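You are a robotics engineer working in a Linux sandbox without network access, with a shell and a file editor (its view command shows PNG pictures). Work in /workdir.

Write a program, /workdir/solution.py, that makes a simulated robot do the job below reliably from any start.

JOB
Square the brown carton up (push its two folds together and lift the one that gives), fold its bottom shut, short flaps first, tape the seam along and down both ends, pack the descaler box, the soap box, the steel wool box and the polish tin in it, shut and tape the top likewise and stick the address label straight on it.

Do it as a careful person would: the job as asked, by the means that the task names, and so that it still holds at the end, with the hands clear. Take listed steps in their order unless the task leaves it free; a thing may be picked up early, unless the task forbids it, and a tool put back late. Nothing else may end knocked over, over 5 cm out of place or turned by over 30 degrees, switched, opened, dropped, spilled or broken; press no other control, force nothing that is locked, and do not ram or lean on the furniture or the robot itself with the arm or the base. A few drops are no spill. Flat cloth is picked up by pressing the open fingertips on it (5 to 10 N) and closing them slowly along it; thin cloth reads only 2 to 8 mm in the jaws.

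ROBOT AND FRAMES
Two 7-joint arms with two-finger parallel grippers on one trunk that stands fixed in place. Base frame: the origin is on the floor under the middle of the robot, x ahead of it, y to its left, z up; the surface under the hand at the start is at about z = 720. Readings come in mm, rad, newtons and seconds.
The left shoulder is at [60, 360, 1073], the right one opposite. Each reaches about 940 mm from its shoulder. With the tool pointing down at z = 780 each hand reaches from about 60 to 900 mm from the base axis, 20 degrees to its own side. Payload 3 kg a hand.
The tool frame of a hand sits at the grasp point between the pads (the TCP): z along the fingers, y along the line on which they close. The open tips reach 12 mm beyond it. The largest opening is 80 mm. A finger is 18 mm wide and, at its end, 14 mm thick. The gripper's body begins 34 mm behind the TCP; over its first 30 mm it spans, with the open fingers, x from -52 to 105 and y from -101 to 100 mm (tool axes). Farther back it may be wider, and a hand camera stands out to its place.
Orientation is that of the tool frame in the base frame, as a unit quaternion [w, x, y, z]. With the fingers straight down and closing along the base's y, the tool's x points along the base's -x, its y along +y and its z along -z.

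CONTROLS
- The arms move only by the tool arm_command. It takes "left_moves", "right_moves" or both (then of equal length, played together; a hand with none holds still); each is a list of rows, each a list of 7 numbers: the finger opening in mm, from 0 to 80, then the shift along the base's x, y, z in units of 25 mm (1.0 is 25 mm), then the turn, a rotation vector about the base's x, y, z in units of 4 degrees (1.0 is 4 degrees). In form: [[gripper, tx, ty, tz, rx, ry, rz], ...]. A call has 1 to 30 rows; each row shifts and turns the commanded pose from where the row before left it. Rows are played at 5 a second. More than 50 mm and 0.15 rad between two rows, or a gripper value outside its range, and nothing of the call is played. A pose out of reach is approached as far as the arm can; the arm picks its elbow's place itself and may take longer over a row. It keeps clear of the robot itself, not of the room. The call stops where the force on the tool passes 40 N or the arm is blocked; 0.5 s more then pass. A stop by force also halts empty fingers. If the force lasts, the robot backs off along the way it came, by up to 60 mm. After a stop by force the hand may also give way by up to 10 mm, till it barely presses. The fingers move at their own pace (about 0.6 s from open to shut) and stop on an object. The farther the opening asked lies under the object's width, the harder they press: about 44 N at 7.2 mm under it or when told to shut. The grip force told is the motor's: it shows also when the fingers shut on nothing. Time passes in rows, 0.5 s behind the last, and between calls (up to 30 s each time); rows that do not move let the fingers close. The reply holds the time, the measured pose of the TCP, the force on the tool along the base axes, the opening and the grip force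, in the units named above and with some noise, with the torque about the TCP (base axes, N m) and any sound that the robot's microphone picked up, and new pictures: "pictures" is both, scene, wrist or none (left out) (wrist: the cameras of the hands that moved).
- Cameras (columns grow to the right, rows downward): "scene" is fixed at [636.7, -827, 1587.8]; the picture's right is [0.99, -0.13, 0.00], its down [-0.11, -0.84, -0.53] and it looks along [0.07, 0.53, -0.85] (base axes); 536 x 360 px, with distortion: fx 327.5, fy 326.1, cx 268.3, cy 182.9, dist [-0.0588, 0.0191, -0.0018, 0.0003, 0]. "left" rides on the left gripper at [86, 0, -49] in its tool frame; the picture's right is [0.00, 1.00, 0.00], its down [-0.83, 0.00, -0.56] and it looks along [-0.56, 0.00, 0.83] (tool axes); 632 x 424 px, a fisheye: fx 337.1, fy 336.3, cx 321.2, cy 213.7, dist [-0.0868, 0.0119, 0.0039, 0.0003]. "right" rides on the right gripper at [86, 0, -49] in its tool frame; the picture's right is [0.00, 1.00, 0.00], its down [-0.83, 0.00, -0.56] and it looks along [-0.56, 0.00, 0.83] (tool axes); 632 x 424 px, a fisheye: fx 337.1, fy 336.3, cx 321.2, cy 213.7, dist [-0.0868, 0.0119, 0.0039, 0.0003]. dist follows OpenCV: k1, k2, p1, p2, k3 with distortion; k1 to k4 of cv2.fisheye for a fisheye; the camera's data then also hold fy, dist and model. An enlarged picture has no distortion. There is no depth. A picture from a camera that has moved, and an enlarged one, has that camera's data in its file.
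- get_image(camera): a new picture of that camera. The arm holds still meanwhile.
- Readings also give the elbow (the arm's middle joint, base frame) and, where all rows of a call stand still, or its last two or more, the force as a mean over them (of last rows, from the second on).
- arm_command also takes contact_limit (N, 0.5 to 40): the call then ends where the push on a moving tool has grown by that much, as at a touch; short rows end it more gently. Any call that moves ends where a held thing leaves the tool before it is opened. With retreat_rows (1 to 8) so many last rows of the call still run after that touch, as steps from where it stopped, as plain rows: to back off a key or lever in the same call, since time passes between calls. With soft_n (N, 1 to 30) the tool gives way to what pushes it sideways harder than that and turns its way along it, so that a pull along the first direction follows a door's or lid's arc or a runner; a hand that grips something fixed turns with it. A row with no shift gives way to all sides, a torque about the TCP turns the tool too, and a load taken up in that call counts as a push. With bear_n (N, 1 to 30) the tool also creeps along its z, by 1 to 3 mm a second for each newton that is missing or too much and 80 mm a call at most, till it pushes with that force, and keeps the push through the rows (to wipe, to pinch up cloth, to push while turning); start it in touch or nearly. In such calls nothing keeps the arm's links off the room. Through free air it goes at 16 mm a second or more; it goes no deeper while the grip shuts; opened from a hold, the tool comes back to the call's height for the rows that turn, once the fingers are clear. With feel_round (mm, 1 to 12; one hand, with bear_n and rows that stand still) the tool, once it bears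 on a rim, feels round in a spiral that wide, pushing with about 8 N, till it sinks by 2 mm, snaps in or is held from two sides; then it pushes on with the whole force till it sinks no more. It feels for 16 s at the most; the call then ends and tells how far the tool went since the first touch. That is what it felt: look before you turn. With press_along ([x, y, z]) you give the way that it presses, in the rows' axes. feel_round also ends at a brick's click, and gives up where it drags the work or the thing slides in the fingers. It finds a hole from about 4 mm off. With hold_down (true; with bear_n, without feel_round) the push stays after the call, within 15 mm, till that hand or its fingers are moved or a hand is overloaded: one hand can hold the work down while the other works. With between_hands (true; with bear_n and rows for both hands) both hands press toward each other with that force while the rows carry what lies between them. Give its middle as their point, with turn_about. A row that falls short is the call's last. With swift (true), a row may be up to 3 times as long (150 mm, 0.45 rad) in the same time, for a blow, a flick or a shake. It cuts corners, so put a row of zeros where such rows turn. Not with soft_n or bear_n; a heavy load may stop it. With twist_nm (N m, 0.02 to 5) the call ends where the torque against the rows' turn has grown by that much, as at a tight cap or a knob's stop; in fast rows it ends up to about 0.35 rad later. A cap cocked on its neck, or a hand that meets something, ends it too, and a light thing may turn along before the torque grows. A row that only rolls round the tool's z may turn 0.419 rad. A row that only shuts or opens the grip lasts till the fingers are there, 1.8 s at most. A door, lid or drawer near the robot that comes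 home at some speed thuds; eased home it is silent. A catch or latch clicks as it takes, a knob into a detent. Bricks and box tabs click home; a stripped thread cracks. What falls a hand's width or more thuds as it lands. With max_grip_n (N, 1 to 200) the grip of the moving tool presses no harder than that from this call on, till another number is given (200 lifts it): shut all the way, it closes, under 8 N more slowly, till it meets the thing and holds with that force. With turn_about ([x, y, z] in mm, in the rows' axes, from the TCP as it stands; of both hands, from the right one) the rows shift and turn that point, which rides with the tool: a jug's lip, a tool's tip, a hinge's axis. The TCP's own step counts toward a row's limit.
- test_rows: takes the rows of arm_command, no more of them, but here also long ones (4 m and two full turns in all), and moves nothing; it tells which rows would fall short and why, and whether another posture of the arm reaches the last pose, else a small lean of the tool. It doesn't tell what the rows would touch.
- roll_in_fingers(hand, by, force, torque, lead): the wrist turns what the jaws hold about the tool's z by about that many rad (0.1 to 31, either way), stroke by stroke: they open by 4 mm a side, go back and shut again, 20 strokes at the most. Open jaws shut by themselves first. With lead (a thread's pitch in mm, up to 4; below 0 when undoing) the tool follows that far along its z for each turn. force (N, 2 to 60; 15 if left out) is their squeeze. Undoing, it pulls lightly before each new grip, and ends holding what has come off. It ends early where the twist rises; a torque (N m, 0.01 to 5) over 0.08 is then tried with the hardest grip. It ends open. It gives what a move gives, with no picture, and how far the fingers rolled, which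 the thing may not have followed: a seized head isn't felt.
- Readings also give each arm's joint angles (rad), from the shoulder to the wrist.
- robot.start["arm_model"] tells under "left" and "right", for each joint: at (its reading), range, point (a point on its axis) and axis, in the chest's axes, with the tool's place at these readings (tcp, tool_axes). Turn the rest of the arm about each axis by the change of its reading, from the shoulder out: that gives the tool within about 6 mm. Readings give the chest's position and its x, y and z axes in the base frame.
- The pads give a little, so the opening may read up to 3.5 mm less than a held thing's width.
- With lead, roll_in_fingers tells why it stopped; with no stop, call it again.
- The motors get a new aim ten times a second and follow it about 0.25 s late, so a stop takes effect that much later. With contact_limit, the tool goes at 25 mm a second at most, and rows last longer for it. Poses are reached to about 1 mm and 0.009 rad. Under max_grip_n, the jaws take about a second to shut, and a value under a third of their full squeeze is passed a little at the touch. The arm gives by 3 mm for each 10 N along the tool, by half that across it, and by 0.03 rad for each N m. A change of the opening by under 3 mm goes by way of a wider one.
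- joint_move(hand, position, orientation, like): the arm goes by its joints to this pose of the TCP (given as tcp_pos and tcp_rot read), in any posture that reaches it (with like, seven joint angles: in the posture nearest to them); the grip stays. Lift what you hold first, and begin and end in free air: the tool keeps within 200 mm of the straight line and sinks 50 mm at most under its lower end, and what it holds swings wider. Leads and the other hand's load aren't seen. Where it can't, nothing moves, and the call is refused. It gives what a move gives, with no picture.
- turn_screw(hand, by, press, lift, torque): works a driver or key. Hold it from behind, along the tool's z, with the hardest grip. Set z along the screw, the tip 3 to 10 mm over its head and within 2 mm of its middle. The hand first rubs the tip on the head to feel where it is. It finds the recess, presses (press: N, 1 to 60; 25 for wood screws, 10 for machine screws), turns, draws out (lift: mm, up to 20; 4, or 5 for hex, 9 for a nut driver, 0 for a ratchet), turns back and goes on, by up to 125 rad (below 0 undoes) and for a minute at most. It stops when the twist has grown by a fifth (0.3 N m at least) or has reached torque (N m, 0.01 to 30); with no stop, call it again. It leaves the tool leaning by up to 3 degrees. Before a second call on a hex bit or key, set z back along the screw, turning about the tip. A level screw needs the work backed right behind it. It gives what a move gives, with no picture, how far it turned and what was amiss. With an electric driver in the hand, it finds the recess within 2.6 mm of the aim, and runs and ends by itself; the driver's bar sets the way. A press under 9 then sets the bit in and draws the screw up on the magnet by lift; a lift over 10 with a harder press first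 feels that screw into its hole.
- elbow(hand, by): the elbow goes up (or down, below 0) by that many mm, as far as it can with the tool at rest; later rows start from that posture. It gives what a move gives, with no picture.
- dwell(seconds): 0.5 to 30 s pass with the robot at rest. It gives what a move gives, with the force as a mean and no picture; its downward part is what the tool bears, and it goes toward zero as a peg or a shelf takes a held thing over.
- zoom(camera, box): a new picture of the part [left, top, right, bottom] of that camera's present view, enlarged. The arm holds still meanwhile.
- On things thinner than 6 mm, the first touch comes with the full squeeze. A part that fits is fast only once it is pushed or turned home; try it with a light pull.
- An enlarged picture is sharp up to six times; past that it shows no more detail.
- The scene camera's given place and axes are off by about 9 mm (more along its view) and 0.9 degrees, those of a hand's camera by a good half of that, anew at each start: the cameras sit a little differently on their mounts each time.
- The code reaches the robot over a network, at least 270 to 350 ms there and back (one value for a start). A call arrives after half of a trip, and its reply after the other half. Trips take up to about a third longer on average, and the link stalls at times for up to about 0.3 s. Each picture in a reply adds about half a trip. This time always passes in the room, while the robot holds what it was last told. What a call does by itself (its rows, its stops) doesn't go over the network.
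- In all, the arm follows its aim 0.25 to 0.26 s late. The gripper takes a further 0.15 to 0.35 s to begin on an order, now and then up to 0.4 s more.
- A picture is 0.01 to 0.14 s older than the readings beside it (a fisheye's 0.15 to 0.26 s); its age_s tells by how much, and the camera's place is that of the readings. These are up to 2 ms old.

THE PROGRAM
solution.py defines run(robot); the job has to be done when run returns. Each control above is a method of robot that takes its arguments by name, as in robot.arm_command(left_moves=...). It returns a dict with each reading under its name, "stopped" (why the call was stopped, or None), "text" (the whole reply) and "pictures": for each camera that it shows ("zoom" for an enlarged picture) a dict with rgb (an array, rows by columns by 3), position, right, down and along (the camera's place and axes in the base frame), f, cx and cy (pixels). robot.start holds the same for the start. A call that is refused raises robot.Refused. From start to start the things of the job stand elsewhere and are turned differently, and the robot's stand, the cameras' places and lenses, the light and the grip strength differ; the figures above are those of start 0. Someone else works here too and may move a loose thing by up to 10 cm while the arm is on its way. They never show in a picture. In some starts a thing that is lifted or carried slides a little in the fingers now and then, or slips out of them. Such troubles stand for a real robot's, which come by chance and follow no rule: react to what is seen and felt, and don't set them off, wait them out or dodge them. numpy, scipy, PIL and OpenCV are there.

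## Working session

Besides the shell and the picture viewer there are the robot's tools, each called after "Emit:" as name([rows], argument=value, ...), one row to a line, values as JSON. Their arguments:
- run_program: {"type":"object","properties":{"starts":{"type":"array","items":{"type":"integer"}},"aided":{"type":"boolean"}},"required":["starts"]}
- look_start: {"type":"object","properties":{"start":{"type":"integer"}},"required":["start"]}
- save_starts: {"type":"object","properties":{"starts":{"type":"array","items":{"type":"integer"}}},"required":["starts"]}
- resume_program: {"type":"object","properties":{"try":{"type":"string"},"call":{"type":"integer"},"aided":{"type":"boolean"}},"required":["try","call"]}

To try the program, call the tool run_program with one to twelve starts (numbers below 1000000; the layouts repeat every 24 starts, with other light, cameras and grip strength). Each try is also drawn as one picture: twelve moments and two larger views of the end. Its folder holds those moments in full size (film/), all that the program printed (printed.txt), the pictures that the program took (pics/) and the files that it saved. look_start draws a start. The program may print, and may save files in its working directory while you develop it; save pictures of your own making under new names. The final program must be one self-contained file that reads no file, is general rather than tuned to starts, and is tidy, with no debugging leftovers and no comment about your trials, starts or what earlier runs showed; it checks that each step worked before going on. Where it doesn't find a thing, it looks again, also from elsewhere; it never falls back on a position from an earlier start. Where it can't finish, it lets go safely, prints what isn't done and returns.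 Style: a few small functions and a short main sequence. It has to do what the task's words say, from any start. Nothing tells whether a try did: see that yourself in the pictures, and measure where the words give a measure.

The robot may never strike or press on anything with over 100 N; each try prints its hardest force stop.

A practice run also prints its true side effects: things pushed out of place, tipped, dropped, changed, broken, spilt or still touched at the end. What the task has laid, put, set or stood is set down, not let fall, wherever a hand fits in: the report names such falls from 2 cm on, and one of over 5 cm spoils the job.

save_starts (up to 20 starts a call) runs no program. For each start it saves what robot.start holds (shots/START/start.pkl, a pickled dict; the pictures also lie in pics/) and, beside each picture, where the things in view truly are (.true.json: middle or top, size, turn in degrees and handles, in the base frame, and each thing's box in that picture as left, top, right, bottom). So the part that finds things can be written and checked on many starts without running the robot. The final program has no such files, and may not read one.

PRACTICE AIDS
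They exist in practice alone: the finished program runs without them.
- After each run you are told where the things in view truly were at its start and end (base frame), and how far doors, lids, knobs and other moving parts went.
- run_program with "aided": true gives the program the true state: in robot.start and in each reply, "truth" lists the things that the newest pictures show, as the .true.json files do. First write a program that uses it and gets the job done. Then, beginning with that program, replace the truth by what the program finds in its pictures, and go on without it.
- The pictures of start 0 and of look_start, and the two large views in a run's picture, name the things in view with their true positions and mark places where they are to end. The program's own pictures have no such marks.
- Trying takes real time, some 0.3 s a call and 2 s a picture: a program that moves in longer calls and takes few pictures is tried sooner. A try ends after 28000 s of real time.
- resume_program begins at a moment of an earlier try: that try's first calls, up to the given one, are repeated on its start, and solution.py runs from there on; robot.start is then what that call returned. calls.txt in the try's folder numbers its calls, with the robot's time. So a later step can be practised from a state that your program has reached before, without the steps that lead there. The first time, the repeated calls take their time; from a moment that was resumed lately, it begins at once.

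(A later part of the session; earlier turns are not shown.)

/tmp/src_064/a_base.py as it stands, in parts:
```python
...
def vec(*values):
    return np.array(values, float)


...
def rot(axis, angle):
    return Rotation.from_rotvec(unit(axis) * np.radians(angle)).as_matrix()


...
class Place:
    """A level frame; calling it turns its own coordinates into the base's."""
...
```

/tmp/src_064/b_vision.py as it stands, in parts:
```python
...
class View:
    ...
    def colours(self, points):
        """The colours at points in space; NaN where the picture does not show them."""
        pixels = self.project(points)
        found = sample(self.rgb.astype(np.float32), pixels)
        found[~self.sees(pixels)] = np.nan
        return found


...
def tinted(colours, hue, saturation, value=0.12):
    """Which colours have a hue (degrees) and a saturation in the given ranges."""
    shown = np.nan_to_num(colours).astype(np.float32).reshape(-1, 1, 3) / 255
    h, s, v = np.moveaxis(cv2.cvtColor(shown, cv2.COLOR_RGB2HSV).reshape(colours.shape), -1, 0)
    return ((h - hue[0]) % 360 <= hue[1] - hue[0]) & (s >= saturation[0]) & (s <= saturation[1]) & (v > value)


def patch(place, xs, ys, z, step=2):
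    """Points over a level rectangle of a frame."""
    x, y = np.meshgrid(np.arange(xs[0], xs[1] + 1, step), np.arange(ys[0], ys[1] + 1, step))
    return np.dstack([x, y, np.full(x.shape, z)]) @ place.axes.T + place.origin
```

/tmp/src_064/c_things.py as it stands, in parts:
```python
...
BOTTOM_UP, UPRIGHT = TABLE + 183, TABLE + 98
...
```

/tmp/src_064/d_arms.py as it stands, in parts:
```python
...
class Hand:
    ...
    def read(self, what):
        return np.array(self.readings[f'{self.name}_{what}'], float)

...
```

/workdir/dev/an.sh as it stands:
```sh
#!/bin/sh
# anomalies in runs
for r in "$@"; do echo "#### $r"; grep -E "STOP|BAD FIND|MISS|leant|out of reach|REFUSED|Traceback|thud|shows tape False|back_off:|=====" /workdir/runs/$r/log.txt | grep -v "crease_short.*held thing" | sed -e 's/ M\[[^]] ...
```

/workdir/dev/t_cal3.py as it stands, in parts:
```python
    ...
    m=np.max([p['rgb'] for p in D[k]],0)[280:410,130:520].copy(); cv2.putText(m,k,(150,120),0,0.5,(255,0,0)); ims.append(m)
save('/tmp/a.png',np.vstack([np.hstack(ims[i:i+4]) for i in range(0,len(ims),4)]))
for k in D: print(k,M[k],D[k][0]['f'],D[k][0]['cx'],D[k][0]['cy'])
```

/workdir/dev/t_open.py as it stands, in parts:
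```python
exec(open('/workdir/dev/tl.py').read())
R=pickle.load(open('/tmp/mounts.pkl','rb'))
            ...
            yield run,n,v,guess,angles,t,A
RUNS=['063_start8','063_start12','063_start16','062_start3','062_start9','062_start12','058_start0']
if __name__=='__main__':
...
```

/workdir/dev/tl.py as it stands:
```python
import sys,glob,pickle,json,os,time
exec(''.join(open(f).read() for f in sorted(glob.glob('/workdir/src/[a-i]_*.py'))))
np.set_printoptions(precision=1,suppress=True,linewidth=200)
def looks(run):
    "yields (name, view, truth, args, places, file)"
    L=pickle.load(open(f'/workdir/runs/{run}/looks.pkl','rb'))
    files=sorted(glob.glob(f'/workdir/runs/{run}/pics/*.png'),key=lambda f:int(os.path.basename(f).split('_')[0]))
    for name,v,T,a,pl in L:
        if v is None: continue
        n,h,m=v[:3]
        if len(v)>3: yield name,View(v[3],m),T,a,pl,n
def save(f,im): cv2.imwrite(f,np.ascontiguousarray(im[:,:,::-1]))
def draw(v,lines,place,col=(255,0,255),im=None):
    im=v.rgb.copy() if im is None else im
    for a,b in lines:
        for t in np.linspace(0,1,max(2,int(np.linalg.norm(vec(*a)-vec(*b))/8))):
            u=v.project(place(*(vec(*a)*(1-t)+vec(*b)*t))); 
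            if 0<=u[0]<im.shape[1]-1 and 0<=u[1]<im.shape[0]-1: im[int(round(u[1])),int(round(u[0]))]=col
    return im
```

Emit:
run_program(starts=[28,35,41,29], aided=true)

```text
start 28: the program ran to its end; ended at 424 s after 136 calls; force stops 0; side effects: none; picture: runs/064_start28/film.png
truly, at the start (base frame, mm): brown carton middle [667.0, -359.0, 722.0], turned -89.0 degrees; descaler box middle [725.0, -41.0, 751.0], turned 4.0 degrees; brown carton inside top [622.0, -361.0, 808.0], turned -89.0 degrees; soap box middle [615.0, -49.0, 742.0], turned 4.0 degrees; steel wool box middle [732.0, -132.0, 747.0], turned 4.0 degrees; polish tin middle [622.0, -141.0, 741.0], turned -86.0 degrees; address label middle [874.0, -74.0, 795.0], turned -97.0 degrees; brown carton left bottom flap middle [576.0, -327.0, 729.0], turned to 0.0 degrees (shut 90.0, open 0.0); brown carton front bottom flap middle [573.0, -362.0, 722.0], turned to 0.0 degrees (shut 90.0, open 0.0); brown carton back bottom flap middle [577.0, -532.0, 732.0], turned to 0.0 degrees (shut 90.0, open 0.0); brown carton left wall middle [666.0, -324.0, 729.0], turned to 2.0 degrees (shut 90.0, open 0.0); orange t-shirt middle [678.0, 215.0, 751.0]; brown carton back wall middle [671.0, -529.0, 732.0], turned to 178.0 degrees (shut 90.0, open 0.0); grey board middle [674.0, -90.0, 723.0], turned -86.0 degrees; brown carton left top flap middle [756.0, -322.0, 729.0], turned to 0.0 degrees (shut 90.0, open 0.0); brown carton front top flap middle [761.0, -357.0, 722.0], turned to 0.0 degrees (shut 90.0, open 0.0)
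truly, at the end (base frame, mm): brown carton middle [621.0, -356.0, 856.0], turned 1.0 degrees; descaler box middle [725.0, -41.0, 751.0], turned 4.0 degrees; brown carton inside top [620.0, -270.0, 901.0], turned 1.0 degrees; soap box middle [615.0, -49.0, 742.0], turned 4.0 degrees; steel wool box middle [732.0, -132.0, 747.0], turned 4.0 degrees; polish tin middle [622.0, -141.0, 741.0], turned -86.0 degrees; address label middle [874.0, -74.0, 795.0], turned -97.0 degrees; brown carton front bottom flap middle [621.0, -322.0, 933.0], turned to 53.5 degrees (shut 90.0, open 0.0); brown carton back bottom flap middle [626.0, -216.0, 935.0], turned to 49.7 degrees (shut 90.0, open 0.0); brown carton left bottom flap middle [545.0, -272.0, 902.0], turned to 92.3 degrees (shut 90.0, open 0.0); brown carton right bottom flap middle [702.0, -267.0, 902.0], turned to 91.7 degrees (shut 90.0, open 0.0); brown carton left wall middle [502.0, -271.0, 856.0], turned to 87.8 degrees (shut 90.0, open 0.0); brown carton back wall middle [626.0, -183.0, 856.0], turned to 92.2 degrees (shut 90.0, open 0.0); brown carton right wall middle [745.0, -268.0, 856.0], turned to 87.8 degrees (shut 90.0, open 0.0); brown carton front top flap middle [621.0, -357.0, 763.0], turned to -1.0 degrees (shut 90.0, open 0.0); brown carton left top flap middle [502.0, -271.0, 767.0], turned to 0.0 degrees (shut 90.0, open 0.0)
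truly, parts that move: brown carton left bottom flap turns from 90 (shut) to 0 (open) degrees: 0 at the start, 0 to 156.9 on the way, 92.3 at the end; brown carton front bottom flap turns from 90 (shut) to 0 (open) degrees: 0 at the start, 0 to 90.4 on the way, 53.5 at the end; brown carton back bottom flap turns from 90 (shut) to 0 (open) degrees: 0 at the start, -3 to 87.9 on the way, 49.7 at the end; brown carton left wall turns from 90 (shut) to 0 (open) degrees: 2 at the start, 2 to 132.7 on the way, 87.8 at the end; brown carton back wall turns from 90 (shut) to 0 (open) degrees: 178 at the start, 47.3 to 178 on the way, 92.2 at the end; brown carton left top flap turns from 90 (shut) to 0 (open) degrees: 0 at the start, 0 to 0 on the way, 0 at the end; brown carton front top flap turns from 90 (shut) to 0 (open) degrees: 0 at the start, -2.7 to 1.1 on the way, -1 at the end; brown carton back top flap turns from 90 (shut) to 0 (open) degrees: 0 at the start, 0 to 1.4 on the way, 1.3 at the end
Stopped: the tape gun was not found. Not done: tape the bottom, turn the carton over, pack the goods, fold the top shut, tape the top, stick the label on

start 35: the program ran to its end; ended at 216 s after 92 calls; force stops 0; side effects: none; picture: runs/064_start35/film.png
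truly, at the start (base frame, mm): brown carton middle [716.0, -372.0, 722.0], turned -108.0 degrees; descaler box middle [741.0, -46.0, 751.0], turned 12.0 degrees; brown carton inside top [674.0, -358.0, 808.0], turned -108.0 degrees; soap box middle [633.0, -69.0, 742.0], turned 12.0 degrees; steel wool box middle [760.0, -137.0, 747.0], turned 12.0 degrees; polish tin middle [652.0, -159.0, 741.0], turned -78.0 degrees; address label middle [893.0, -43.0, 795.0], turned -113.0 degrees; brown carton front bottom flap middle [627.0, -343.0, 722.0], turned to 0.0 degrees (shut 90.0, open 0.0); brown carton left bottom flap middle [641.0, -310.0, 729.0], turned to 0.0 degrees (shut 90.0, open 0.0); brown carton back bottom flap middle [574.0, -504.0, 732.0], turned to 0.0 degrees (shut 90.0, open 0.0); brown carton right bottom flap middle [567.0, -539.0, 725.0], turned to -0.0 degrees (shut 90.0, open 0.0); orange t-shirt middle [678.0, 215.0, 751.0]; brown carton left wall middle [727.0, -338.0, 729.0], turned to 2.0 degrees (shut 90.0, open 0.0); brown carton back wall middle [663.0, -533.0, 732.0], turned to 178.0 degrees (shut 90.0, open 0.0); grey board middle [696.0, -102.0, 723.0], turned -78.0 degrees; wash basket middle [800.0, 205.0, 762.0], turned -90.0 degrees
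truly, at the end (base frame, mm): brown carton middle [611.0, -366.0, 722.0], turned -91.0 degrees; descaler box middle [741.0, -46.0, 751.0], turned 12.0 degrees; brown carton inside top [566.0, -365.0, 808.0], turned -91.0 degrees; soap box middle [633.0, -68.0, 742.0], turned 12.0 degrees; steel wool box middle [760.0, -136.0, 747.0], turned 12.0 degrees; polish tin middle [652.0, -158.0, 741.0], turned -78.0 degrees; address label middle [893.0, -43.0, 795.0], turned -113.0 degrees; brown carton left wall middle [611.0, -331.0, 729.0], turned to 2.0 degrees (shut 90.0, open 0.0); brown carton left bottom flap middle [521.0, -330.0, 729.0], turned to 0.0 degrees (shut 90.0, open 0.0); brown carton left top flap middle [701.0, -332.0, 729.0], turned to 0.0 degrees (shut 90.0, open 0.0); brown carton front bottom flap middle [517.0, -365.0, 722.0], turned to 0.2 degrees (shut 90.0, open 0.0); brown carton front top flap middle [705.0, -367.0, 722.0], turned to 0.0 degrees (shut 90.0, open 0.0); grey board middle [696.0, -101.0, 723.0], turned -78.0 degrees; brown carton back wall middle [609.0, -536.0, 732.0], turned to 178.0 degrees (shut 90.0, open 0.0); brown carton back bottom flap middle [515.0, -535.0, 731.0], turned to 0.1 degrees (shut 90.0, open 0.0); brown carton back top flap middle [703.0, -537.0, 731.0], turned to 0.1 degrees (shut 90.0, open 0.0)
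truly, parts that move: brown carton front bottom flap turns from 90 (shut) to 0 (open) degrees: 0 at the start, 0 to 0.2 on the way, 0.2 at the end; brown carton left bottom flap turns from 90 (shut) to 0 (open) degrees: 0 at the start, 0 to 0.1 on the way, 0 at the end; brown carton back bottom flap turns from 90 (shut) to 0 (open) degrees: 0 at the start, 0 to 0.1 on the way, 0.1 at the end; brown carton right bottom flap turns from 90 (shut) to 0 (open) degrees: -0 at the start, -0 to -0 on the way, -0 at the end; brown carton left wall turns from 90 (shut) to 0 (open) degrees: 2 at the start, 2 to 2 on the way, 2 at the end; brown carton back wall turns from 90 (shut) to 0 (open) degrees: 178 at the start, 178 to 178 on the way, 178 at the end; brown carton left top flap turns from 90 (shut) to 0 (open) degrees: 0 at the start, 0 to 0 on the way, 0 at the end; brown carton front top flap turns from 90 (shut) to 0 (open) degrees: 0 at the start, 0 to 0 on the way, 0 at the end
Stopped: the carton does not open. Not done: square the carton up, fold the bottom shut, tape the bottom, turn the carton over, pack the goods, fold the top shut, tape the top, stick the label on

start 41: the program ran to its end; ended at 763 s after 303 calls; force stops 0; side effects: none; picture: runs/064_start41/film.png
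truly, at the start (base frame, mm): brown carton middle [762.0, -387.0, 722.0], turned -116.0 degrees; descaler box middle [772.0, -13.0, 751.0], turned -2.0 degrees; brown carton inside top [722.0, -368.0, 808.0], turned -116.0 degrees; soap box middle [662.0, -8.0, 742.0], turned -2.0 degrees; steel wool box middle [768.0, -105.0, 747.0], turned -2.0 degrees; polish tin middle [659.0, -100.0, 741.0], turned -92.0 degrees; address label middle [902.0, -50.0, 795.0], turned -100.0 degrees; brown carton back bottom flap middle [603.0, -499.0, 732.0], turned to 0.0 degrees (shut 90.0, open 0.0); orange t-shirt middle [678.0, 215.0, 751.0]; brown carton right bottom flap middle [592.0, -532.0, 725.0], turned to -0.0 degrees (shut 90.0, open 0.0); brown carton front bottom flap middle [677.0, -346.0, 722.0], turned to 0.0 degrees (shut 90.0, open 0.0); grey board middle [715.0, -55.0, 723.0], turned -92.0 degrees; brown carton left bottom flap middle [696.0, -316.0, 729.0], turned to 0.0 degrees (shut 90.0, open 0.0); brown carton back wall middle [688.0, -540.0, 732.0], turned to 178.0 degrees (shut 90.0, open 0.0); wash basket middle [800.0, 205.0, 762.0], turned -90.0 degrees
truly, at the end (base frame, mm): brown carton middle [638.0, -224.0, 772.0], turned -3.0 degrees; descaler box middle [772.0, -13.0, 751.0], turned -2.0 degrees; soap box middle [662.0, -8.0, 742.0], turned -2.0 degrees; steel wool box middle [731.0, -284.0, 748.0], turned 89.0 degrees; polish tin middle [635.0, -356.0, 739.0], turned 170.0 degrees; address label middle [902.0, -50.0, 795.0], turned -100.0 degrees; brown carton back top flap middle [636.0, -398.0, 866.0], turned to 0.2 degrees (shut 90.0, open 0.0); brown carton back wall middle [636.0, -398.0, 772.0], turned to 92.1 degrees (shut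 90.0, open 0.0); brown carton left top flap middle [523.0, -306.0, 862.0], turned to 10.7 degrees (shut 90.0, open 0.0); brown carton right top flap middle [760.0, -316.0, 862.0], turned to -1.4 degrees (shut 90.0, open 0.0); blue tape gun middle [744.0, -782.0, 749.0], turned 0.0 degrees; orange t-shirt middle [678.0, 215.0, 751.0]; brown carton front top flap middle [638.0, -224.0, 866.0], turned to -0.3 degrees (shut 90.0, open 0.0); brown carton left wall middle [515.0, -306.0, 772.0], turned to 87.9 degrees (shut 90.0, open 0.0); brown carton back bottom flap middle [638.0, -355.0, 722.0], turned to 90.0 degrees (shut 90.0, open 0.0); brown carton right wall middle [759.0, -317.0, 772.0], turned to 87.9 degrees (shut 90.0, open 0.0)
truly, parts that move: brown carton back bottom flap turns from 90 (shut) to 0 (open) degrees: 0 at the start, -3 to 90.3 on the way, 90 at the end; brown carton right bottom flap turns from 90 (shut) to 0 (open) degrees: -0 at the start, -0.4 to 155.2 on the way, 90 at the end; brown carton front bottom flap turns from 90 (shut) to 0 (open) degrees: 0 at the start, 0 to 90.4 on the way, 90.3 at the end; brown carton left bottom flap turns from 90 (shut) to 0 (open) degrees: 0 at the start, -0.1 to 155.7 on the way, 90 at the end; brown carton back wall turns from 90 (shut) to 0 (open) degrees: 178 at the start, 47.2 to 178 on the way, 92.1 at the end; brown carton left wall turns from 90 (shut) to 0 (open) degrees: 2 at the start, 2 to 132.8 on the way, 87.9 at the end; brown carton left top flap turns from 90 (shut) to 0 (open) degrees: 0 at the start, 0 to 27 on the way, 10.7 at the end; brown carton back top flap turns from 90 (shut) to 0 (open) degrees: 0 at the start, -0.1 to 3.1 on the way, 0.2 at the end
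Stopped: the steel wool box does not slide to the far end. Not done: pack the goods, fold the top shut, tape the top, stick the label on

start 29: the program ran to its end; ended at 456 s after 145 calls; force stops 0; side effects: none; picture: runs/064_start29/film.png
truly, at the start (base frame, mm): brown carton middle [687.0, -231.0, 722.0], turned -81.0 degrees; descaler box middle [751.0, 84.0, 751.0], turned -14.0 degrees; brown carton inside top [643.0, -238.0, 808.0], turned -81.0 degrees; soap box middle [644.0, 111.0, 742.0], turned -14.0 degrees; steel wool box middle [728.0, -5.0, 747.0], turned -14.0 degrees; polish tin middle [622.0, 22.0, 741.0], turned -104.0 degrees; address label middle [869.0, 77.0, 795.0], turned -90.0 degrees; grey board middle [686.0, 54.0, 723.0], turned -104.0 degrees; brown carton front bottom flap middle [594.0, -246.0, 722.0], turned to 0.0 degrees (shut 90.0, open 0.0); brown carton back bottom flap middle [622.0, -414.0, 732.0], turned to 0.0 degrees (shut 90.0, open 0.0); brown carton left bottom flap middle [592.0, -211.0, 729.0], turned to 0.0 degrees (shut 90.0, open 0.0); brown carton right bottom flap middle [632.0, -448.0, 725.0], turned to -0.0 degrees (shut 90.0, open 0.0); orange t-shirt middle [678.0, 365.0, 751.0]; brown carton left wall middle [681.0, -196.0, 729.0], turned to 2.0 degrees (shut 90.0, open 0.0); brown carton back wall middle [715.0, -399.0, 732.0], turned to 178.0 degrees (shut 90.0, open 0.0); brown carton right wall middle [720.0, -433.0, 725.0], turned to 2.0 degrees (shut 90.0, open 0.0)
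truly, at the end (base frame, mm): brown carton middle [612.0, -363.0, 856.0], turned -4.0 degrees; descaler box middle [751.0, 84.0, 751.0], turned -14.0 degrees; brown carton inside top [618.0, -277.0, 901.0], turned -4.0 degrees; soap box middle [644.0, 111.0, 742.0], turned -14.0 degrees; steel wool box middle [728.0, -5.0, 747.0], turned -14.0 degrees; polish tin middle [622.0, 22.0, 741.0], turned -104.0 degrees; address label middle [869.0, 77.0, 795.0], turned -90.0 degrees; brown carton front bottom flap middle [614.0, -329.0, 933.0], turned to 53.5 degrees (shut 90.0, open 0.0); brown carton back bottom flap middle [627.0, -224.0, 934.0], turned to 51.2 degrees (shut 90.0, open 0.0); brown carton left bottom flap middle [542.0, -273.0, 901.0], turned to 92.3 degrees (shut 90.0, open 0.0); brown carton right bottom flap middle [699.0, -281.0, 901.0], turned to 92.6 degrees (shut 90.0, open 0.0); brown carton back wall middle [630.0, -190.0, 856.0], turned to 92.1 degrees (shut 90.0, open 0.0); brown carton left wall middle [499.0, -268.0, 856.0], turned to 87.9 degrees (shut 90.0, open 0.0); brown carton right wall middle [742.0, -285.0, 856.0], turned to 87.9 degrees (shut 90.0, open 0.0); brown carton front top flap middle [612.0, -364.0, 763.0], turned to -1.2 degrees (shut 90.0, open 0.0); brown carton left top flap middle [499.0, -268.0, 767.0], turned to 0.0 degrees (shut 90.0, open 0.0)
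truly, parts that move: brown carton front bottom flap turns from 90 (shut) to 0 (open) degrees: 0 at the start, 0 to 90.4 on the way, 53.5 at the end; brown carton back bottom flap turns from 90 (shut) to 0 (open) degrees: 0 at the start, -3.1 to 87.6 on the way, 51.2 at the end; brown carton left bottom flap turns from 90 (shut) to 0 (open) degrees: 0 at the start, 0 to 157.8 on the way, 92.3 at the end; brown carton right bottom flap turns from 90 (shut) to 0 (open) degrees: -0 at the start, -0.2 to 155 on the way, 92.6 at the end; brown carton left wall turns from 90 (shut) to 0 (open) degrees: 2 at the start, 2 to 132.8 on the way, 87.9 at the end; brown carton back wall turns from 90 (shut) to 0 (open) degrees: 178 at the start, 47.2 to 178 on the way, 92.1 at the end; brown carton right wall turns from 90 (shut) to 0 (open) degrees: 2 at the start, 2 to 132.8 on the way, 87.9 at the end; brown carton back top flap turns from 90 (shut) to 0 (open) degrees: 0 at the start, -0.1 to 4.5 on the way, 4.5 at the end
Stopped: the tape gun was not found. Not done: tape the bottom, turn the carton over, pack the goods, fold the top shut, tape the top, stick the label on
```

```bash
cd /workdir; sh dev/an.sh 064_start28 064_start29 064_start35 064_start41; cat > dev/c.sh <<'E'
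sed -e 's/ M\[[^]]*\]//g' -e 's/ q\[[^]]*\]//g' -e 's/  */ /g' -e "s/'//g" -e 's/TXT \[heard: //' | cut -c1-${1:-170}
E
for s in 28 29; do echo "## $s"; awk '/===== 2/,/ZZZ/' runs/064_start$s/log.txt | sh dev/c.sh 190; done
```

```text
#### 064_start28
=0@ 19 
 BAD FIND
=1@ 65 =2@ 115 
116 310s tape_seam/find_shut:1024 r[629,-327,1129] F[1,1,0] g79.9 TXT [right hand out of reach, : row 22 (row 22: joint 2, 7 at its end (1 is at the shoulder); short by 7.0 mm and 0.14 rad)]
119 312s take_gun/find_gun:541 r[628,-327,1129] F[0,0,0] g79.9 TXT [right hand out of reach, : row 1 (row 1: joint 2, 7 at its end (1 is at the shoulder); short by 31.0 mm and 0.14 rad)]
121 316s take_gun/find_gun:541 r[627,-328,1130] F[1,0,0] g79.9 TXT [right hand out of reach, : row 1 (row 1: joint 2, 7 at its end (1 is at the shoulder); short by 35.0 mm and 0.14 rad)]
123 321s take_gun/find_gun:542 r[627,-328,1130] F[0,0,0] g79.9 TXT [right hand out of reach, : row 1 (row 1: joint 2, 7 at its end (1 is at the shoulder); short by 21.0 mm and 0.14 rad)]
125 352s take_gun/find_gun:542 r[626,-330,1130] F[0,0,0] g79.9 TXT [right hand out of reach, : row 1 (row 1: joint 2, 7 at its end (1 is at the shoulder); short by 36.0 mm and 0.14 rad)]
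127 384s take_gun/find_gun:542 r[626,-329,1130] F[0,0,1] g79.9 TXT [right hand out of reach, : row 1 (row 1: joint 2, 7 at its end (1 is at the shoulder); short by 31.0 mm and 0.14 rad)]
 MISS find_gun the tape gun was not found
 MISS lay_tape the tape gun was not found

#### 064_start29
=0@ 19 =1@ 72 =2@ 124 
125 340s tape_seam/find_shut:1024 r[628,-330,1129] F[0,0,0] g79.9 TXT [right hand out of reach, : row 22 (row 22: joint 2, 7 at its end (1 is at the shoulder); short by 7.0 mm and 0.122 rad)
128 343s take_gun/find_gun:541 r[627,-330,1129] F[0,1,0] g79.9 TXT [right hand out of reach, : row 1 (row 1: joint 2, 7 at its end (1 is at the shoulder); short by 17.0 mm and 0.14 rad)]
130 347s take_gun/find_gun:541 r[625,-330,1130] F[0,-1,0] g79.9 TXT [right hand out of reach, : row 1 (row 1: joint 2, 7 at its end (1 is at the shoulder); short by 23.0 mm and 0.14 rad)]
132 352s take_gun/find_gun:542 r[625,-330,1129] F[0,-1,0] g79.9 TXT [right hand out of reach, : row 1 (row 1: joint 2, 7 at its end (1 is at the shoulder); short by 10.0 mm and 0.14 rad)]
134 383s take_gun/find_gun:542 r[624,-330,1129] F[0,0,1] g79.9 TXT [right hand out of reach, : row 1 (row 1: joint 2, 7 at its end (1 is at the shoulder); short by 23.0 mm and 0.14 rad)]
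136 415s take_gun/find_gun:542 r[623,-330,1130] F[0,0,0] g79.9 TXT [right hand out of reach, : row 1 (row 1: joint 2, 7 at its end (1 is at the shoulder); short by 19.0 mm and 0.14 rad)]
 MISS find_gun the tape gun was not found
 MISS lay_tape the tape gun was not found

#### 064_start35
=0@ 19 
50 137s make_square/open_flat:676 l[595,-274,763] F[0,0,0] g0.0 r[581,-661,811] F[1,0,0] g0.0 TXT [left hand out of reach, : row 2 (row 2: joint 2, 4 at its end (1 is at the shoulder); short
54 145s square_up/back_off:413 J r[560,-661,1080] F[-1,0,0] g12.1 
64 168s open_flat/push_folds:648 l[595,-273,766] F[-1,0,-1] g0.0 r[616,-462,1077] F[0,1,0] g0.0 TXT [left hand out of reach, : row 1 (row 1: joint 2, 4 at its end (1 is at the shoulder); sho
65 169s make_square/open_flat:676 l[596,-273,766] F[-1,0,0] g0.0 r[616,-473,1077] F[1,1,0] g0.0 TXT [left hand out of reach, : row 1 (row 1: joint 2, 4 at its end (1 is at the shoulder); sho
69 176s square_up/back_off:413 J r[560,-475,1080] F[0,0,0] g12.1 
72 184s open_flat/push_folds:648 l[596,-272,767] F[-1,-1,0] g0.0 r[617,-468,1080] F[0,0,1] g0.2 TXT [left hand out of reach, : row 1 (row 1: joint 2, 4 at its end (1 is at the shoulder); sho
73 185s make_square/open_flat:676 l[596,-272,767] F[0,1,0] g0.0 r[616,-481,1080] F[1,1,-1] g0.2 TXT [left hand out of reach, : row 1 (row 1: joint 2, 4 at its end (1 is at the shoulder); sho
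77 192s square_up/back_off:413 J r[559,-482,1080] F[0,-1,0] g12.0 
80 200s open_flat/push_folds:648 l[597,-271,770] F[0,-1,0] g0.0 r[617,-468,1080] F[0,0,0] g0.0 TXT [left hand out of reach, : row 1 (row 1: joint 2, 4 at its end (1 is at the shoulder); shor
81 201s make_square/open_flat:676 l[598,-271,770] F[0,0,0] g0.0 r[617,-480,1080] F[0,0,-1] g0.0 TXT [left hand out of reach, : row 1 (row 1: joint 2, 4 at its end (1 is at the shoulder); sho
85 207s square_up/back_off:413 J r[560,-481,1081] F[0,0,0] g12.1 
90 215s withdraw:407 l[596,-272,776] F[0,0,0] g12.0 TXT [left hand out of reach, : row 1 (row 1: joint 2, 4 at its end (1 is at the shoulder); short by 9.0 mm and 0.0 rad)]
91 216s withdraw:409 l[596,-274,787] F[0,-1,-1] g12.0 TXT [left hand out of reach, : row 1 (row 1: joint 2, 4 at its end (1 is at the shoulder); short by 29.0 mm and 0.0 rad)]

#### 064_start41
=0@ 19 =1@ 72 =2@ 124 =3@ 173 =4@ 195 
## 28
===== 2 tape the bottom after call 115
116 310s tape_seam/find_shut:1024 r[629,-327,1129] F[1,1,0] g79.9 TXT [right hand out of reach, approached as far as the arm can: row 22 (row 22: joint 2, 7 at its end (1 is at the shoulder)
 shut (628.4,-309.8/4.0 s0.47) ([631.0, -396.0, 856.0], 4.0, 90) {frontB: 90, leftB: 92, backB: 86, rightB: 92, backwall: 92, frontT: -3}
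 ERR(0.1,-0.3/0.0)
119 312s take_gun/find_gun:541 r[628,-327,1129] F[0,0,0] g79.9 TXT [right hand out of reach, approached as far as the arm can: row 1 (row 1: joint 2, 7 at its end (1 is at the shoulder); sho
121 316s take_gun/find_gun:541 r[627,-328,1130] F[1,0,0] g79.9 TXT [right hand out of reach, approached as far as the arm can: row 1 (row 1: joint 2, 7 at its end (1 is at the shoulder); sho
123 321s take_gun/find_gun:542 r[627,-328,1130] F[0,0,0] g79.9 TXT [right hand out of reach, approached as far as the arm can: row 1 (row 1: joint 2, 7 at its end (1 is at the shoulder); sho
125 352s take_gun/find_gun:542 r[626,-330,1130] F[0,0,0] g79.9 TXT [right hand out of reach, approached as far as the arm can: row 1 (row 1: joint 2, 7 at its end (1 is at the shoulder); sho
127 384s take_gun/find_gun:542 r[626,-329,1130] F[0,0,1] g79.9 TXT [right hand out of reach, approached as far as the arm can: row 1 (row 1: joint 2, 7 at its end (1 is at the shoulder); sho
 MISS find_gun the tape gun was not found
 gun None
 no truth find_gun blue tape gun
 MISS lay_tape the tape gun was not found
 state ([632.0, -396.0, 856.0], 4.0, 90) {frontB: 90, leftB: 92, backB: 86, rightB: 92, backwall: 92, frontT: -2} []
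130 416s withdraw:405 r[626,-329,1130] F[-1,1,-1] g79.9 
131 418s withdraw:407 r[628,-344,1171] F[-1,0,1] g79.9 
132 419s withdraw:409 r[628,-344,1171] F[0,-1,1] g79.9 
133 421s withdraw:405 l[601,-314,923] F[2,-2,15] g11.9 
134 422s withdraw:407 l[596,-279,941] F[0,-2,4] g12.0 
135 424s withdraw:409 l[598,-277,1009] F[0,0,-1] g12.0 
END 135 ([621.0, -356.0, 856.0], 1.0, 90) {frontB: 54, leftB: 92, backB: 50, rightB: 92, backwall: 92}
## 29
===== 2 tape the bottom after call 124
125 340s tape_seam/find_shut:1024 r[628,-330,1129] F[0,0,0] g79.9 TXT [right hand out of reach, approached as far as the arm can: row 22 (row 22: joint 2, 7 at its end (1 is at the shoulder)
 shut (627.2,-313.6/2.2 s0.44) ([629.0, -400.0, 856.0], 2.0, 90) {leftB: 94, frontB: 90, backB: 87, rightB: 93, backwall: 92}
 ERR(-2.1,-0.2/0.2)
128 343s take_gun/find_gun:541 r[627,-330,1129] F[0,1,0] g79.9 TXT [right hand out of reach, approached as far as the arm can: row 1 (row 1: joint 2, 7 at its end (1 is at the shoulder); sho
130 347s take_gun/find_gun:541 r[625,-330,1130] F[0,-1,0] g79.9 TXT [right hand out of reach, approached as far as the arm can: row 1 (row 1: joint 2, 7 at its end (1 is at the shoulder); sh
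132 352s take_gun/find_gun:542 r[625,-330,1129] F[0,-1,0] g79.9 TXT [right hand out of reach, approached as far as the arm can: row 1 (row 1: joint 2, 7 at its end (1 is at the shoulder); sh
134 383s take_gun/find_gun:542 r[624,-330,1129] F[0,0,1] g79.9 TXT [right hand out of reach, approached as far as the arm can: row 1 (row 1: joint 2, 7 at its end (1 is at the shoulder); sho
136 415s take_gun/find_gun:542 r[623,-330,1130] F[0,0,0] g79.9 TXT [right hand out of reach, approached as far as the arm can: row 1 (row 1: joint 2, 7 at its end (1 is at the shoulder); sho
 MISS find_gun the tape gun was not found
 gun None
 no truth find_gun blue tape gun
 MISS lay_tape the tape gun was not found
 state ([629.0, -400.0, 856.0], 2.0, 90) {leftB: 94, frontB: 90, backB: 87, rightB: 93, backwall: 92} []
139 448s withdraw:405 r[623,-330,1130] F[0,0,0] g79.9 
140 449s withdraw:407 r[627,-345,1172] F[0,0,0] g79.9 
141 450s withdraw:409 r[627,-346,1172] F[0,0,1] g79.9 
142 452s withdraw:405 l[599,-314,923] F[0,0,15] g11.9 
143 454s withdraw:407 l[596,-280,942] F[-1,-2,3] g11.9 
144 455s withdraw:409 l[598,-279,1007] F[1,0,0] g11.9 
END 144 ([612.0, -363.0, 856.0], -4.0, 90) {leftB: 92, frontB: 54, backB: 51, rightB: 93, backwall: 92}
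```

View /workdir/runs/064_start28/film.png

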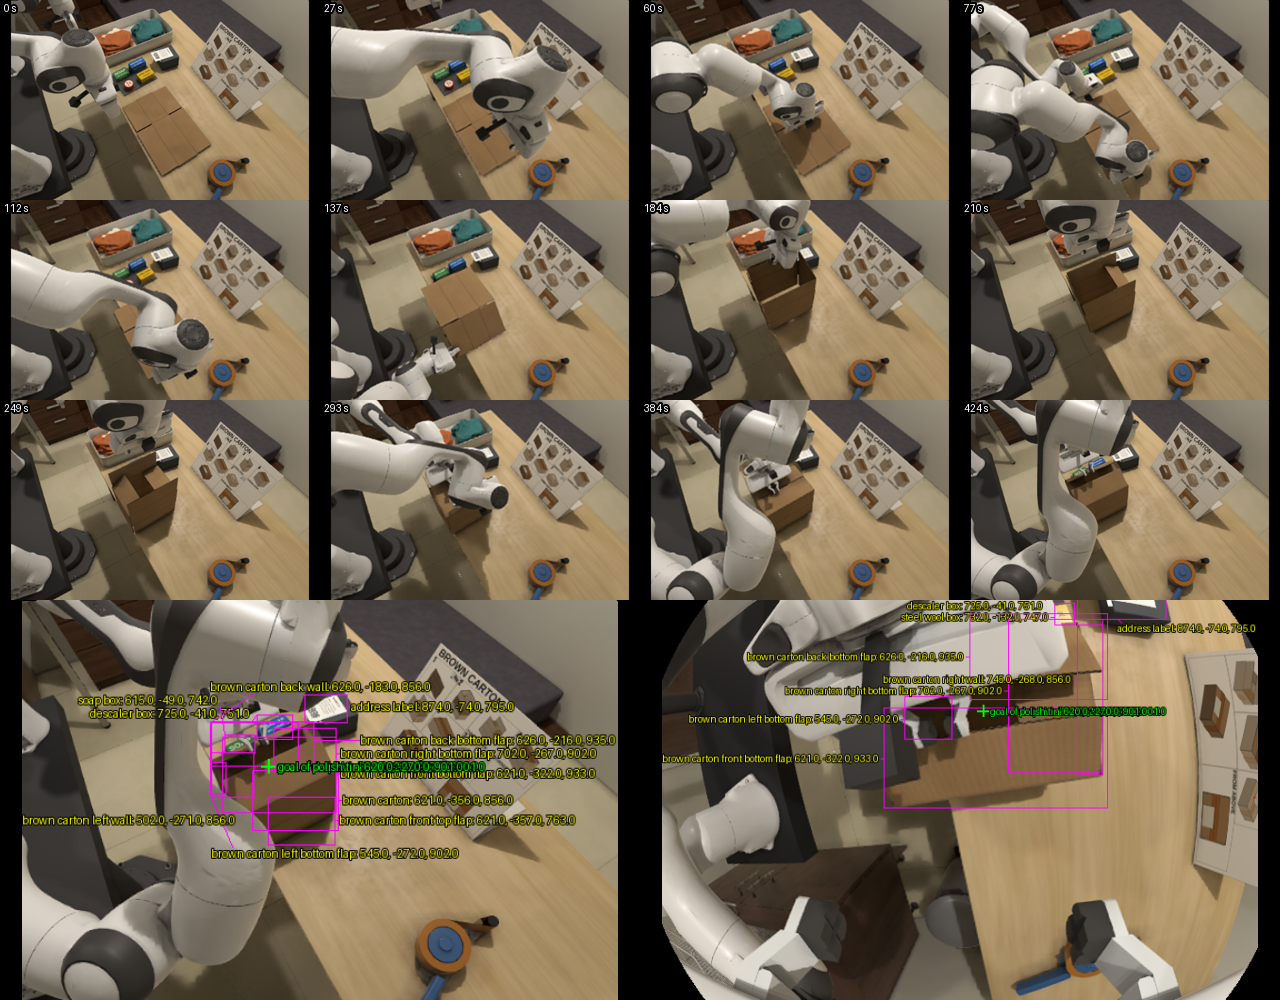

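```bash
cd /workdir && sed -n '/^3[6-9] /,/^55 /p' runs/064_start35/log.txt | cut -c1-260 | grep -v "^ *ERR" | tail -22;  grep -E "push_folds|lift_fold|open_flat" runs/064_start28/log.txt runs/064_start41/log.txt -h | sh dev/c.sh 130; awk '/===== 4/,/ZZZ/' runs/064_start41/log.txt | sed -n '48,140p' | sh dev/c.sh 150
```

```text
36 95s open_flat/push_folds:648  l[592,-226,740] F[0,0,0] M[-0.0,0.0,0.0] g0.0 r[582,-675,735] F[-1,-1,0] M[-0.0,-0.0,0.0] g0.0  
37 96s open_flat/push_folds:650  l[592,-242,740] F[0,0,1] M[0.0,-0.0,0.0] g0.0  
38 98s open_flat/push_folds:651  r[581,-666,736] F[-1,-2,-1] M[0.0,0.0,0.0] g0.0 touch 
39 100s open_flat/push_folds:657  l[596,-241,740] F[2,12,2] M[0.2,0.0,-0.1] g0.0 r[581,-665,737] F[0,-13,-1] M[-0.1,0.0,0.0] g0.0  
40 102s open_flat/push_folds:657  l[593,-254,744] F[-2,1,7] M[-0.1,0.1,-0.0] g0.0 r[582,-651,735] F[1,-1,0] M[0.0,0.0,0.0] g0.0  
41 104s open_flat/push_folds:657  l[595,-257,744] F[0,8,7] M[0.1,0.1,-0.1] g0.0 r[580,-651,737] F[0,-12,-1] M[-0.1,0.0,-0.0] g0.0  
42 107s open_flat/push_folds:657  l[596,-264,744] F[0,10,9] M[0.2,0.0,-0.0] g0.0 r[580,-645,737] F[-1,-12,-2] M[-0.1,0.0,0.0] g0.0  
43 109s open_flat/push_folds:657  l[596,-271,745] F[2,9,9] M[0.1,0.1,-0.0] g0.0 r[581,-637,736] F[0,-10,-1] M[-0.1,-0.0,-0.0] g0.0  
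44 111s open_flat/push_folds:657  l[596,-278,745] F[2,10,9] M[0.1,0.1,-0.1] g0.0 r[581,-631,736] F[-1,-11,-2] M[-0.1,-0.0,-0.0] g0.0  
45 114s open_flat/push_folds:657  l[595,-283,745] F[2,10,10] M[0.2,0.0,-0.1] g0.0 r[580,-625,736] F[0,-15,-3] M[-0.1,0.0,-0.0] g0.0  
46 117s open_flat/lift_fold:665  r[580,-624,753] F[-1,-17,-3] M[-0.2,0.0,0.0] g0.0  
47 123s open_flat/lift_fold:666  r[582,-582,856] F[0,0,0] M[0.0,0.0,0.0] g0.0  
48 132s open_flat/lift_fold:667    
49 135s open_flat/lift_fold:668  r[582,-647,777] F[0,0,1] M[0.0,0.0,0.0] g0.0  
50 137s make_square/open_flat:676  l[595,-274,763] F[0,0,0] M[0.0,-0.0,0.0] g0.0 q[0.9,1.7,0.5,0.1,-0.8,1.1,-0.5] r[581,-661,811] F[1,0,0] M[0.0,0.0,0.0] g0.0 q[-0.2,0.6,-0.3,2.0,0.3,0.6,0.9]  TXT ['left hand out of reach, approached as far as the arm can: row
51 139s back_off/withdraw:405  r[581,-661,811] F[0,1,0] M[-0.0,-0.0,-0.0] g12.1  
52 140s back_off/withdraw:407  r[581,-662,856] F[0,0,0] M[0.0,0.0,0.0] g12.1  
53 142s back_off/withdraw:409  r[581,-662,1020] F[0,0,-1] M[0.0,-0.0,-0.0] g12.1  
54 145s square_up/back_off:413 J r[560,-661,1080] F[-1,0,0] M[-0.0,-0.0,-0.0] g12.1 q[-0.5,0.1,-0.0,1.9,-0.0,1.1,-0.5]  
55 147s make_square/find_flat:606  r[620,-448,1100] F[0,0,0] M[0.0,-0.0,-0.0] g79.2  
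27 72s open_flat/push_folds:648 l[585,-203,865] F[0,1,0] g0.0 r[585,-651,861] F[0,-1,-1] g0.0 
28 74s open_flat/push_folds:648 l[582,-205,749] F[0,-1,0] g0.0 r[584,-652,751] F[-1,0,0] g0.0 
29 76s open_flat/push_folds:648 l[589,-201,737] F[-1,0,0] g0.0 r[587,-652,736] F[0,0,0] g0.0 
30 77s open_flat/push_folds:650 l[588,-217,737] F[0,0,1] g0.0 
31 79s open_flat/push_folds:651 r[586,-641,736] F[0,-2,0] g0.0 touch 
32 82s open_flat/push_folds:657 l[592,-214,735] F[-2,16,4] g0.0 r[585,-641,737] F[0,-14,-1] g0.0 
33 84s open_flat/push_folds:657 l[594,-215,735] F[-2,29,6] g0.0 r[585,-641,738] F[-1,-28,0] g0.0 
34 85s open_flat/push_folds:657 l[595,-215,735] F[-2,35,10] g0.0 r[584,-642,739] F[-1,-33,1] g0.0 
35 89s open_flat/lift_fold:665 r[584,-640,756] F[-1,-31,2] g0.0 
36 95s open_flat/lift_fold:666 r[586,-594,859] F[1,-10,4] g0.0 
37 104s open_flat/lift_fold:667 
38 107s open_flat/lift_fold:668 r[586,-655,776] F[-1,0,1] g0.0 
39 109s make_square/open_flat:676 l[591,-199,948] F[-1,0,0] g0.0 r[588,-686,950] F[0,0,0] g0.0 
40 112s open_flat/park:598 l[480,264,1078] F[0,0,0] g0.0 
34 91s open_flat/push_folds:648 l[602,-167,863] F[0,0,0] g0.0 r[616,-616,860] F[-1,0,0] g0.0 
35 92s open_flat/push_folds:648 l[603,-166,750] F[0,0,0] g0.0 r[616,-615,748] F[0,-1,0] g0.0 
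36 94s open_flat/push_folds:648 l[602,-166,737] F[1,0,0] g0.0 r[618,-615,737] F[0,-1,0] g0.0 
37 96s open_flat/push_folds:650 l[602,-182,737] F[0,1,0] g0.0 
38 98s open_flat/push_folds:651 r[617,-605,737] F[-1,0,-1] g0.0 touch 
39 100s open_flat/push_folds:657 l[606,-179,736] F[-2,16,4] g0.0 r[616,-606,738] F[0,-16,-1] g0.0 
40 102s open_flat/push_folds:657 l[609,-180,736] F[-3,29,7] g0.0 r[614,-606,739] F[0,-28,0] g0.0 
41 104s open_flat/push_folds:657 l[610,-180,736] F[-4,34,10] g0.0 r[614,-606,739] F[0,-34,0] g0.0 
42 107s open_flat/lift_fold:665 r[615,-604,758] F[0,-32,2] g0.0 
43 113s open_flat/lift_fold:666 r[615,-558,860] F[2,-10,3] g0.0 
44 122s open_flat/lift_fold:667 
45 125s open_flat/lift_fold:668 r[618,-619,778] F[0,0,0] g0.0 
46 127s make_square/open_flat:676 l[604,-163,949] F[0,0,0] g0.0 r[619,-649,949] F[1,0,-1] g0.0 
47 130s open_flat/park:598 l[481,263,1079] F[-1,0,-1] g0.0 
238 596s look_in/find_open:762 r[638,-310,1073] F[0,0,0] g79.5 
 box ((638.2,-309.8/-3.2 s0.45), [0.0, 9.0]) ([637.0, -224.0, 772.0], -3.0, 90) {leftT: 11, backwall: 92, frontB: 90, backB: 90}
 ERR(2.6,0.7/-0.2)
 goods [13.0, 16.0, -58.0] [(poli, [-1.0, -46.0, -79.0], 170.0, 0), (stee, [14.0, 32.0, -71.0], 89.0, 5)]
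241 600s pack_goods/push_to_far_end:1272 r[644,-284,990] F[1,0,0] g0.2 
242 604s pack_goods/push_to_far_end:1273 r[611,-282,793] F[1,0,0] g0.2 
243 606s pack_goods/push_to_far_end:1274 r[611,-281,764] F[0,0,1] g0.2 touch 
244 611s pack_goods/push_to_far_end:1276 r[640,-284,1059] F[-1,0,0] g39.9 
245 612s look_in/find_open:762 r[638,-310,1073] F[-1,1,0] g80.1 
 box ((637.8,-310.8/-2.8 s0.46), [0.0, 9.0]) ([637.0, -224.0, 772.0], -3.0, 90) {leftT: 11, backwall: 92, frontB: 90, backB: 90}
 ERR(2.2,-0.3/0.2)
248 620s look_in/find_open:762 r[638,-310,1072] F[0,0,-1] g80.1 
 box ((639.2,-310.8/-2.3 s0.47), [0.0, 7.5]) ([637.0, -224.0, 772.0], -3.0, 90) {leftT: 11, backwall: 92, frontB: 90, backB: 90}
 ERR(3.6,-0.3/0.7)
 goods [53.0, 16.0, -58.0] [(poli, [-2.0, -45.0, -79.0], 170.0, 0), (stee, [54.0, 30.0, -70.0], 86.0, 0)]
251 627s pack_goods/push_to_far_end:1272 r[646,-284,990] F[0,0,0] g0.0 
252 631s pack_goods/push_to_far_end:1273 r[645,-284,794] F[0,1,0] g0.0 
253 633s pack_goods/push_to_far_end:1274 r[645,-285,764] F[2,0,0] g0.0 
254 638s pack_goods/push_to_far_end:1275 r[653,-285,764] F[0,0,0] g71.8 
255 642s pack_goods/push_to_far_end:1276 r[641,-285,1059] F[0,-1,0] g40.0 
256 643s look_in/find_open:762 r[639,-311,1072] F[0,-1,0] g80.0 
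 box ((638.8,-310.4/-2.9 s0.46), [0.0, 9.0]) ([638.0, -224.0, 772.0], -3.0, 90) {leftT: 11, backwall: 92, frontB: 90, backB: 90}
 ERR(2.2,0.1/0.1)
259 651s look_in/find_open:762 r[639,-311,1072] F[1,1,0] g80.0 
 box ((639.8,-310.4/-2.3 s0.46), [0.0, 9.0]) ([638.0, -224.0, 772.0], -3.0, 90) {leftT: 11, backwall: 92, frontB: 90, backB: 90}
 ERR(3.2,0.1/0.7)
 goods [73.0, 24.0, -58.0] [(poli, [-3.0, -46.0, -79.0], 170.0, 0), (stee, [89.0, 30.0, -70.0], 89.0, 0)]
262 659s pack_goods/push_to_far_end:1272 r[646,-285,992] F[0,0,1] g0.0 
263 662s pack_goods/push_to_far_end:1273 r[646,-285,794] F[0,0,0] g0.0 
264 664s pack_goods/push_to_far_end:1274 r[645,-284,764] F[0,0,-1] g0.0 
265 669s pack_goods/push_to_far_end:1275 r[654,-284,764] F[0,1,-1] g72.2 
266 673s pack_goods/push_to_far_end:1276 r[640,-285,1060] F[0,0,0] g40.1 
267 675s look_in/find_open:762 r[639,-311,1074] F[0,0,1] g80.0 
 box ((638.4,-310.0/-2.9 s0.46), [0.0, 9.0]) ([638.0, -224.0, 772.0], -3.0, 90) {leftT: 11, backwall: 92, frontB: 90, backB: 90}
 ERR(1.8,0.5/0.1)
270 682s look_in/find_open:762 r[639,-310,1073] F[0,-1,0] g80.0 
 box ((639.8,-311.0/-2.2 s0.47), [0.0, 9.0]) ([638.0, -224.0, 772.0], -3.0, 90) {leftT: 11, backwall: 92, frontB: 90, backB: 90}
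 ERR(3.2,-0.5/0.8)
 goods [73.0, 20.0, -58.0] [(poli, [-3.0, -45.0, -79.0], 170.0, 0), (stee, [89.0, 30.0, -70.0], 89.0, 0)]
273 690s pack_goods/push_to_far_end:1272 r[646,-284,990] F[0,0,1] g0.0 
274 694s pack_goods/push_to_far_end:1273 r[645,-284,794] F[0,0,-1] g0.0 
275 696s pack_goods/push_to_far_end:1274 r[646,-284,764] F[0,-1,-1] g0.0 
276 700s pack_goods/push_to_far_end:1275 r[654,-285,763] F[0,0,-1] g71.9 
277 704s pack_goods/push_to_far_end:1276 r[640,-285,1060] F[0,-1,-1] g39.9 
278 706s look_in/find_open:762 r[640,-312,1073] F[1,0,0] g80.1 
 box ((638.4,-311.0/-2.7 s0.45), [0.0, 9.0]) ([638.0, -224.0, 772.0], -3.0, 90) {leftT: 11, backwall: 92, backB: 90, frontB: 90}
 ERR(1.8,-0.5/0.3)
281 713s look_in/find_open:762 r[637,-312,1073] F[0,-1,1] g80.1 
 box ((639.8,-310.6/-2.4 s0.46), [0.0, 9.0]) ([638.0, -224.0, 772.0], -3.0, 90) {leftT: 11, backwall: 92, frontB: 90, backB: 90}
 ERR(3.2,-0.1/0.6)
 goods [73.0, 20.0, -58.0] [(poli, [-3.0, -46.0, -79.0], 170.0, 0), (stee, [90.0, 30.0, -70.0], 89.0, 0)]
284 721s pack_goods/push_to_far_end:1272 r[645,-285,989] F[0,0,0] g0.0 
285 724s pack_goods/push_to_far_end:1273 r[645,-285,792] F[0,0,0] g0.0 
286 726s pack_goods/push_to_far_end:1274 r[644,-284,765] F[0,1,0] g0.0 
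287 731s pack_goods/push_to_far_end:1275 r[652,-284,765] F[-1,-1,0] g72.1 
288 735s pack_goods/push_to_far_end:1276 r[641,-286,1059] F[0,0,1] g40.0 
289 737s withdraw:405 r[641,-286,1059] F[-1,0,1] g51.9 
290 738s withdraw:407 r[641,-285,1105] F[0,1,0] g51.9 
291 739s withdraw:409 r[641,-285,1104] F[0,0,0] g51.9 
292 741s withdraw:405 l[480,260,1080] F[0,0,0] g12.0 
293 743s withdraw:407 l[480,259,1125] F[0,0,-1] g12.0 
294 744s withdraw:409 l[480,259,1125] F[0,0,0] g12.0 
295 745s r[641,-285,1104] F[0,0,0] g51.9 
296 750s r[424,-301,948] F[0,1,0] g79.9 
298 753s r[640,-310,1068] F[1,1,0] g79.9 
300 756s r[818,-338,929] F[1,0,0] g79.9 
302 762s r[600,-599,1080] F[1,-1,0] g79.9 
END 302 ([638.0, -224.0, 772.0], -3.0, 90) {rightB: 90, backwall: 92, backB: 90, frontB: 90, leftT: 11}
```

```bash
cd /workdir && cat > dev/t_in.py <<'E'
exec(open('/workdir/dev/tl.py').read())
ims=[]
for run,ns in (('064_start41',(258,261)),('063_start12',(241,)),('063_start16',(243,))):
  for name,v,T,a,pl,n in looks(run):
    if name=='find_open' and any(abs(n-k)<2 for k in ns):
        c=T['brown carton']; p=vec(*c['centre'])+rot(Z,c['yaw'])@vec(3,-86.5,0); b=Place(p[0],p[1],c['yaw'],UPRIGHT)
        col=v.colours(patch(b,(-125,125),(-90,90),-50,0.6)); m=tinted(col,(40,66),(0.68,1)); hsv=cv2.cvtColor(np.nan_to_num(col).astype(np.float32)/255,cv2.COLOR_RGB2HSV)
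        print(run,n,np.percentile(hsv[150:260,330:370].reshape(-1,3),[25,50,75],0).round(2).tolist())
        ims.append(np.vstack([v.rgb[:,107:524],np.nan_to_num(col).astype(np.uint8)[::-1,:417],np.dstack([m[::-1,:417]*np.uint8(255)]*3)]))
save('/tmp/a.png',np.hstack(ims))
E
python3 dev/t_in.py
```

```text
064_start41 257 [[32.73, 0.35, 0.23], [35.29, 0.56, 0.28], [37.38, 0.84, 0.55]]
064_start41 260 [[36.23, 0.69, 0.25], [37.11, 0.74, 0.27], [38.65, 0.79, 0.39]]
063_start12 241 [[30.62, 0.52, 0.12], [32.54, 0.75, 0.13], [38.58, 0.79, 0.34]]
063_start16 243 [[29.37, 0.66, 0.12], [30.24, 0.69, 0.15], [31.13, 0.71, 0.16]]
```

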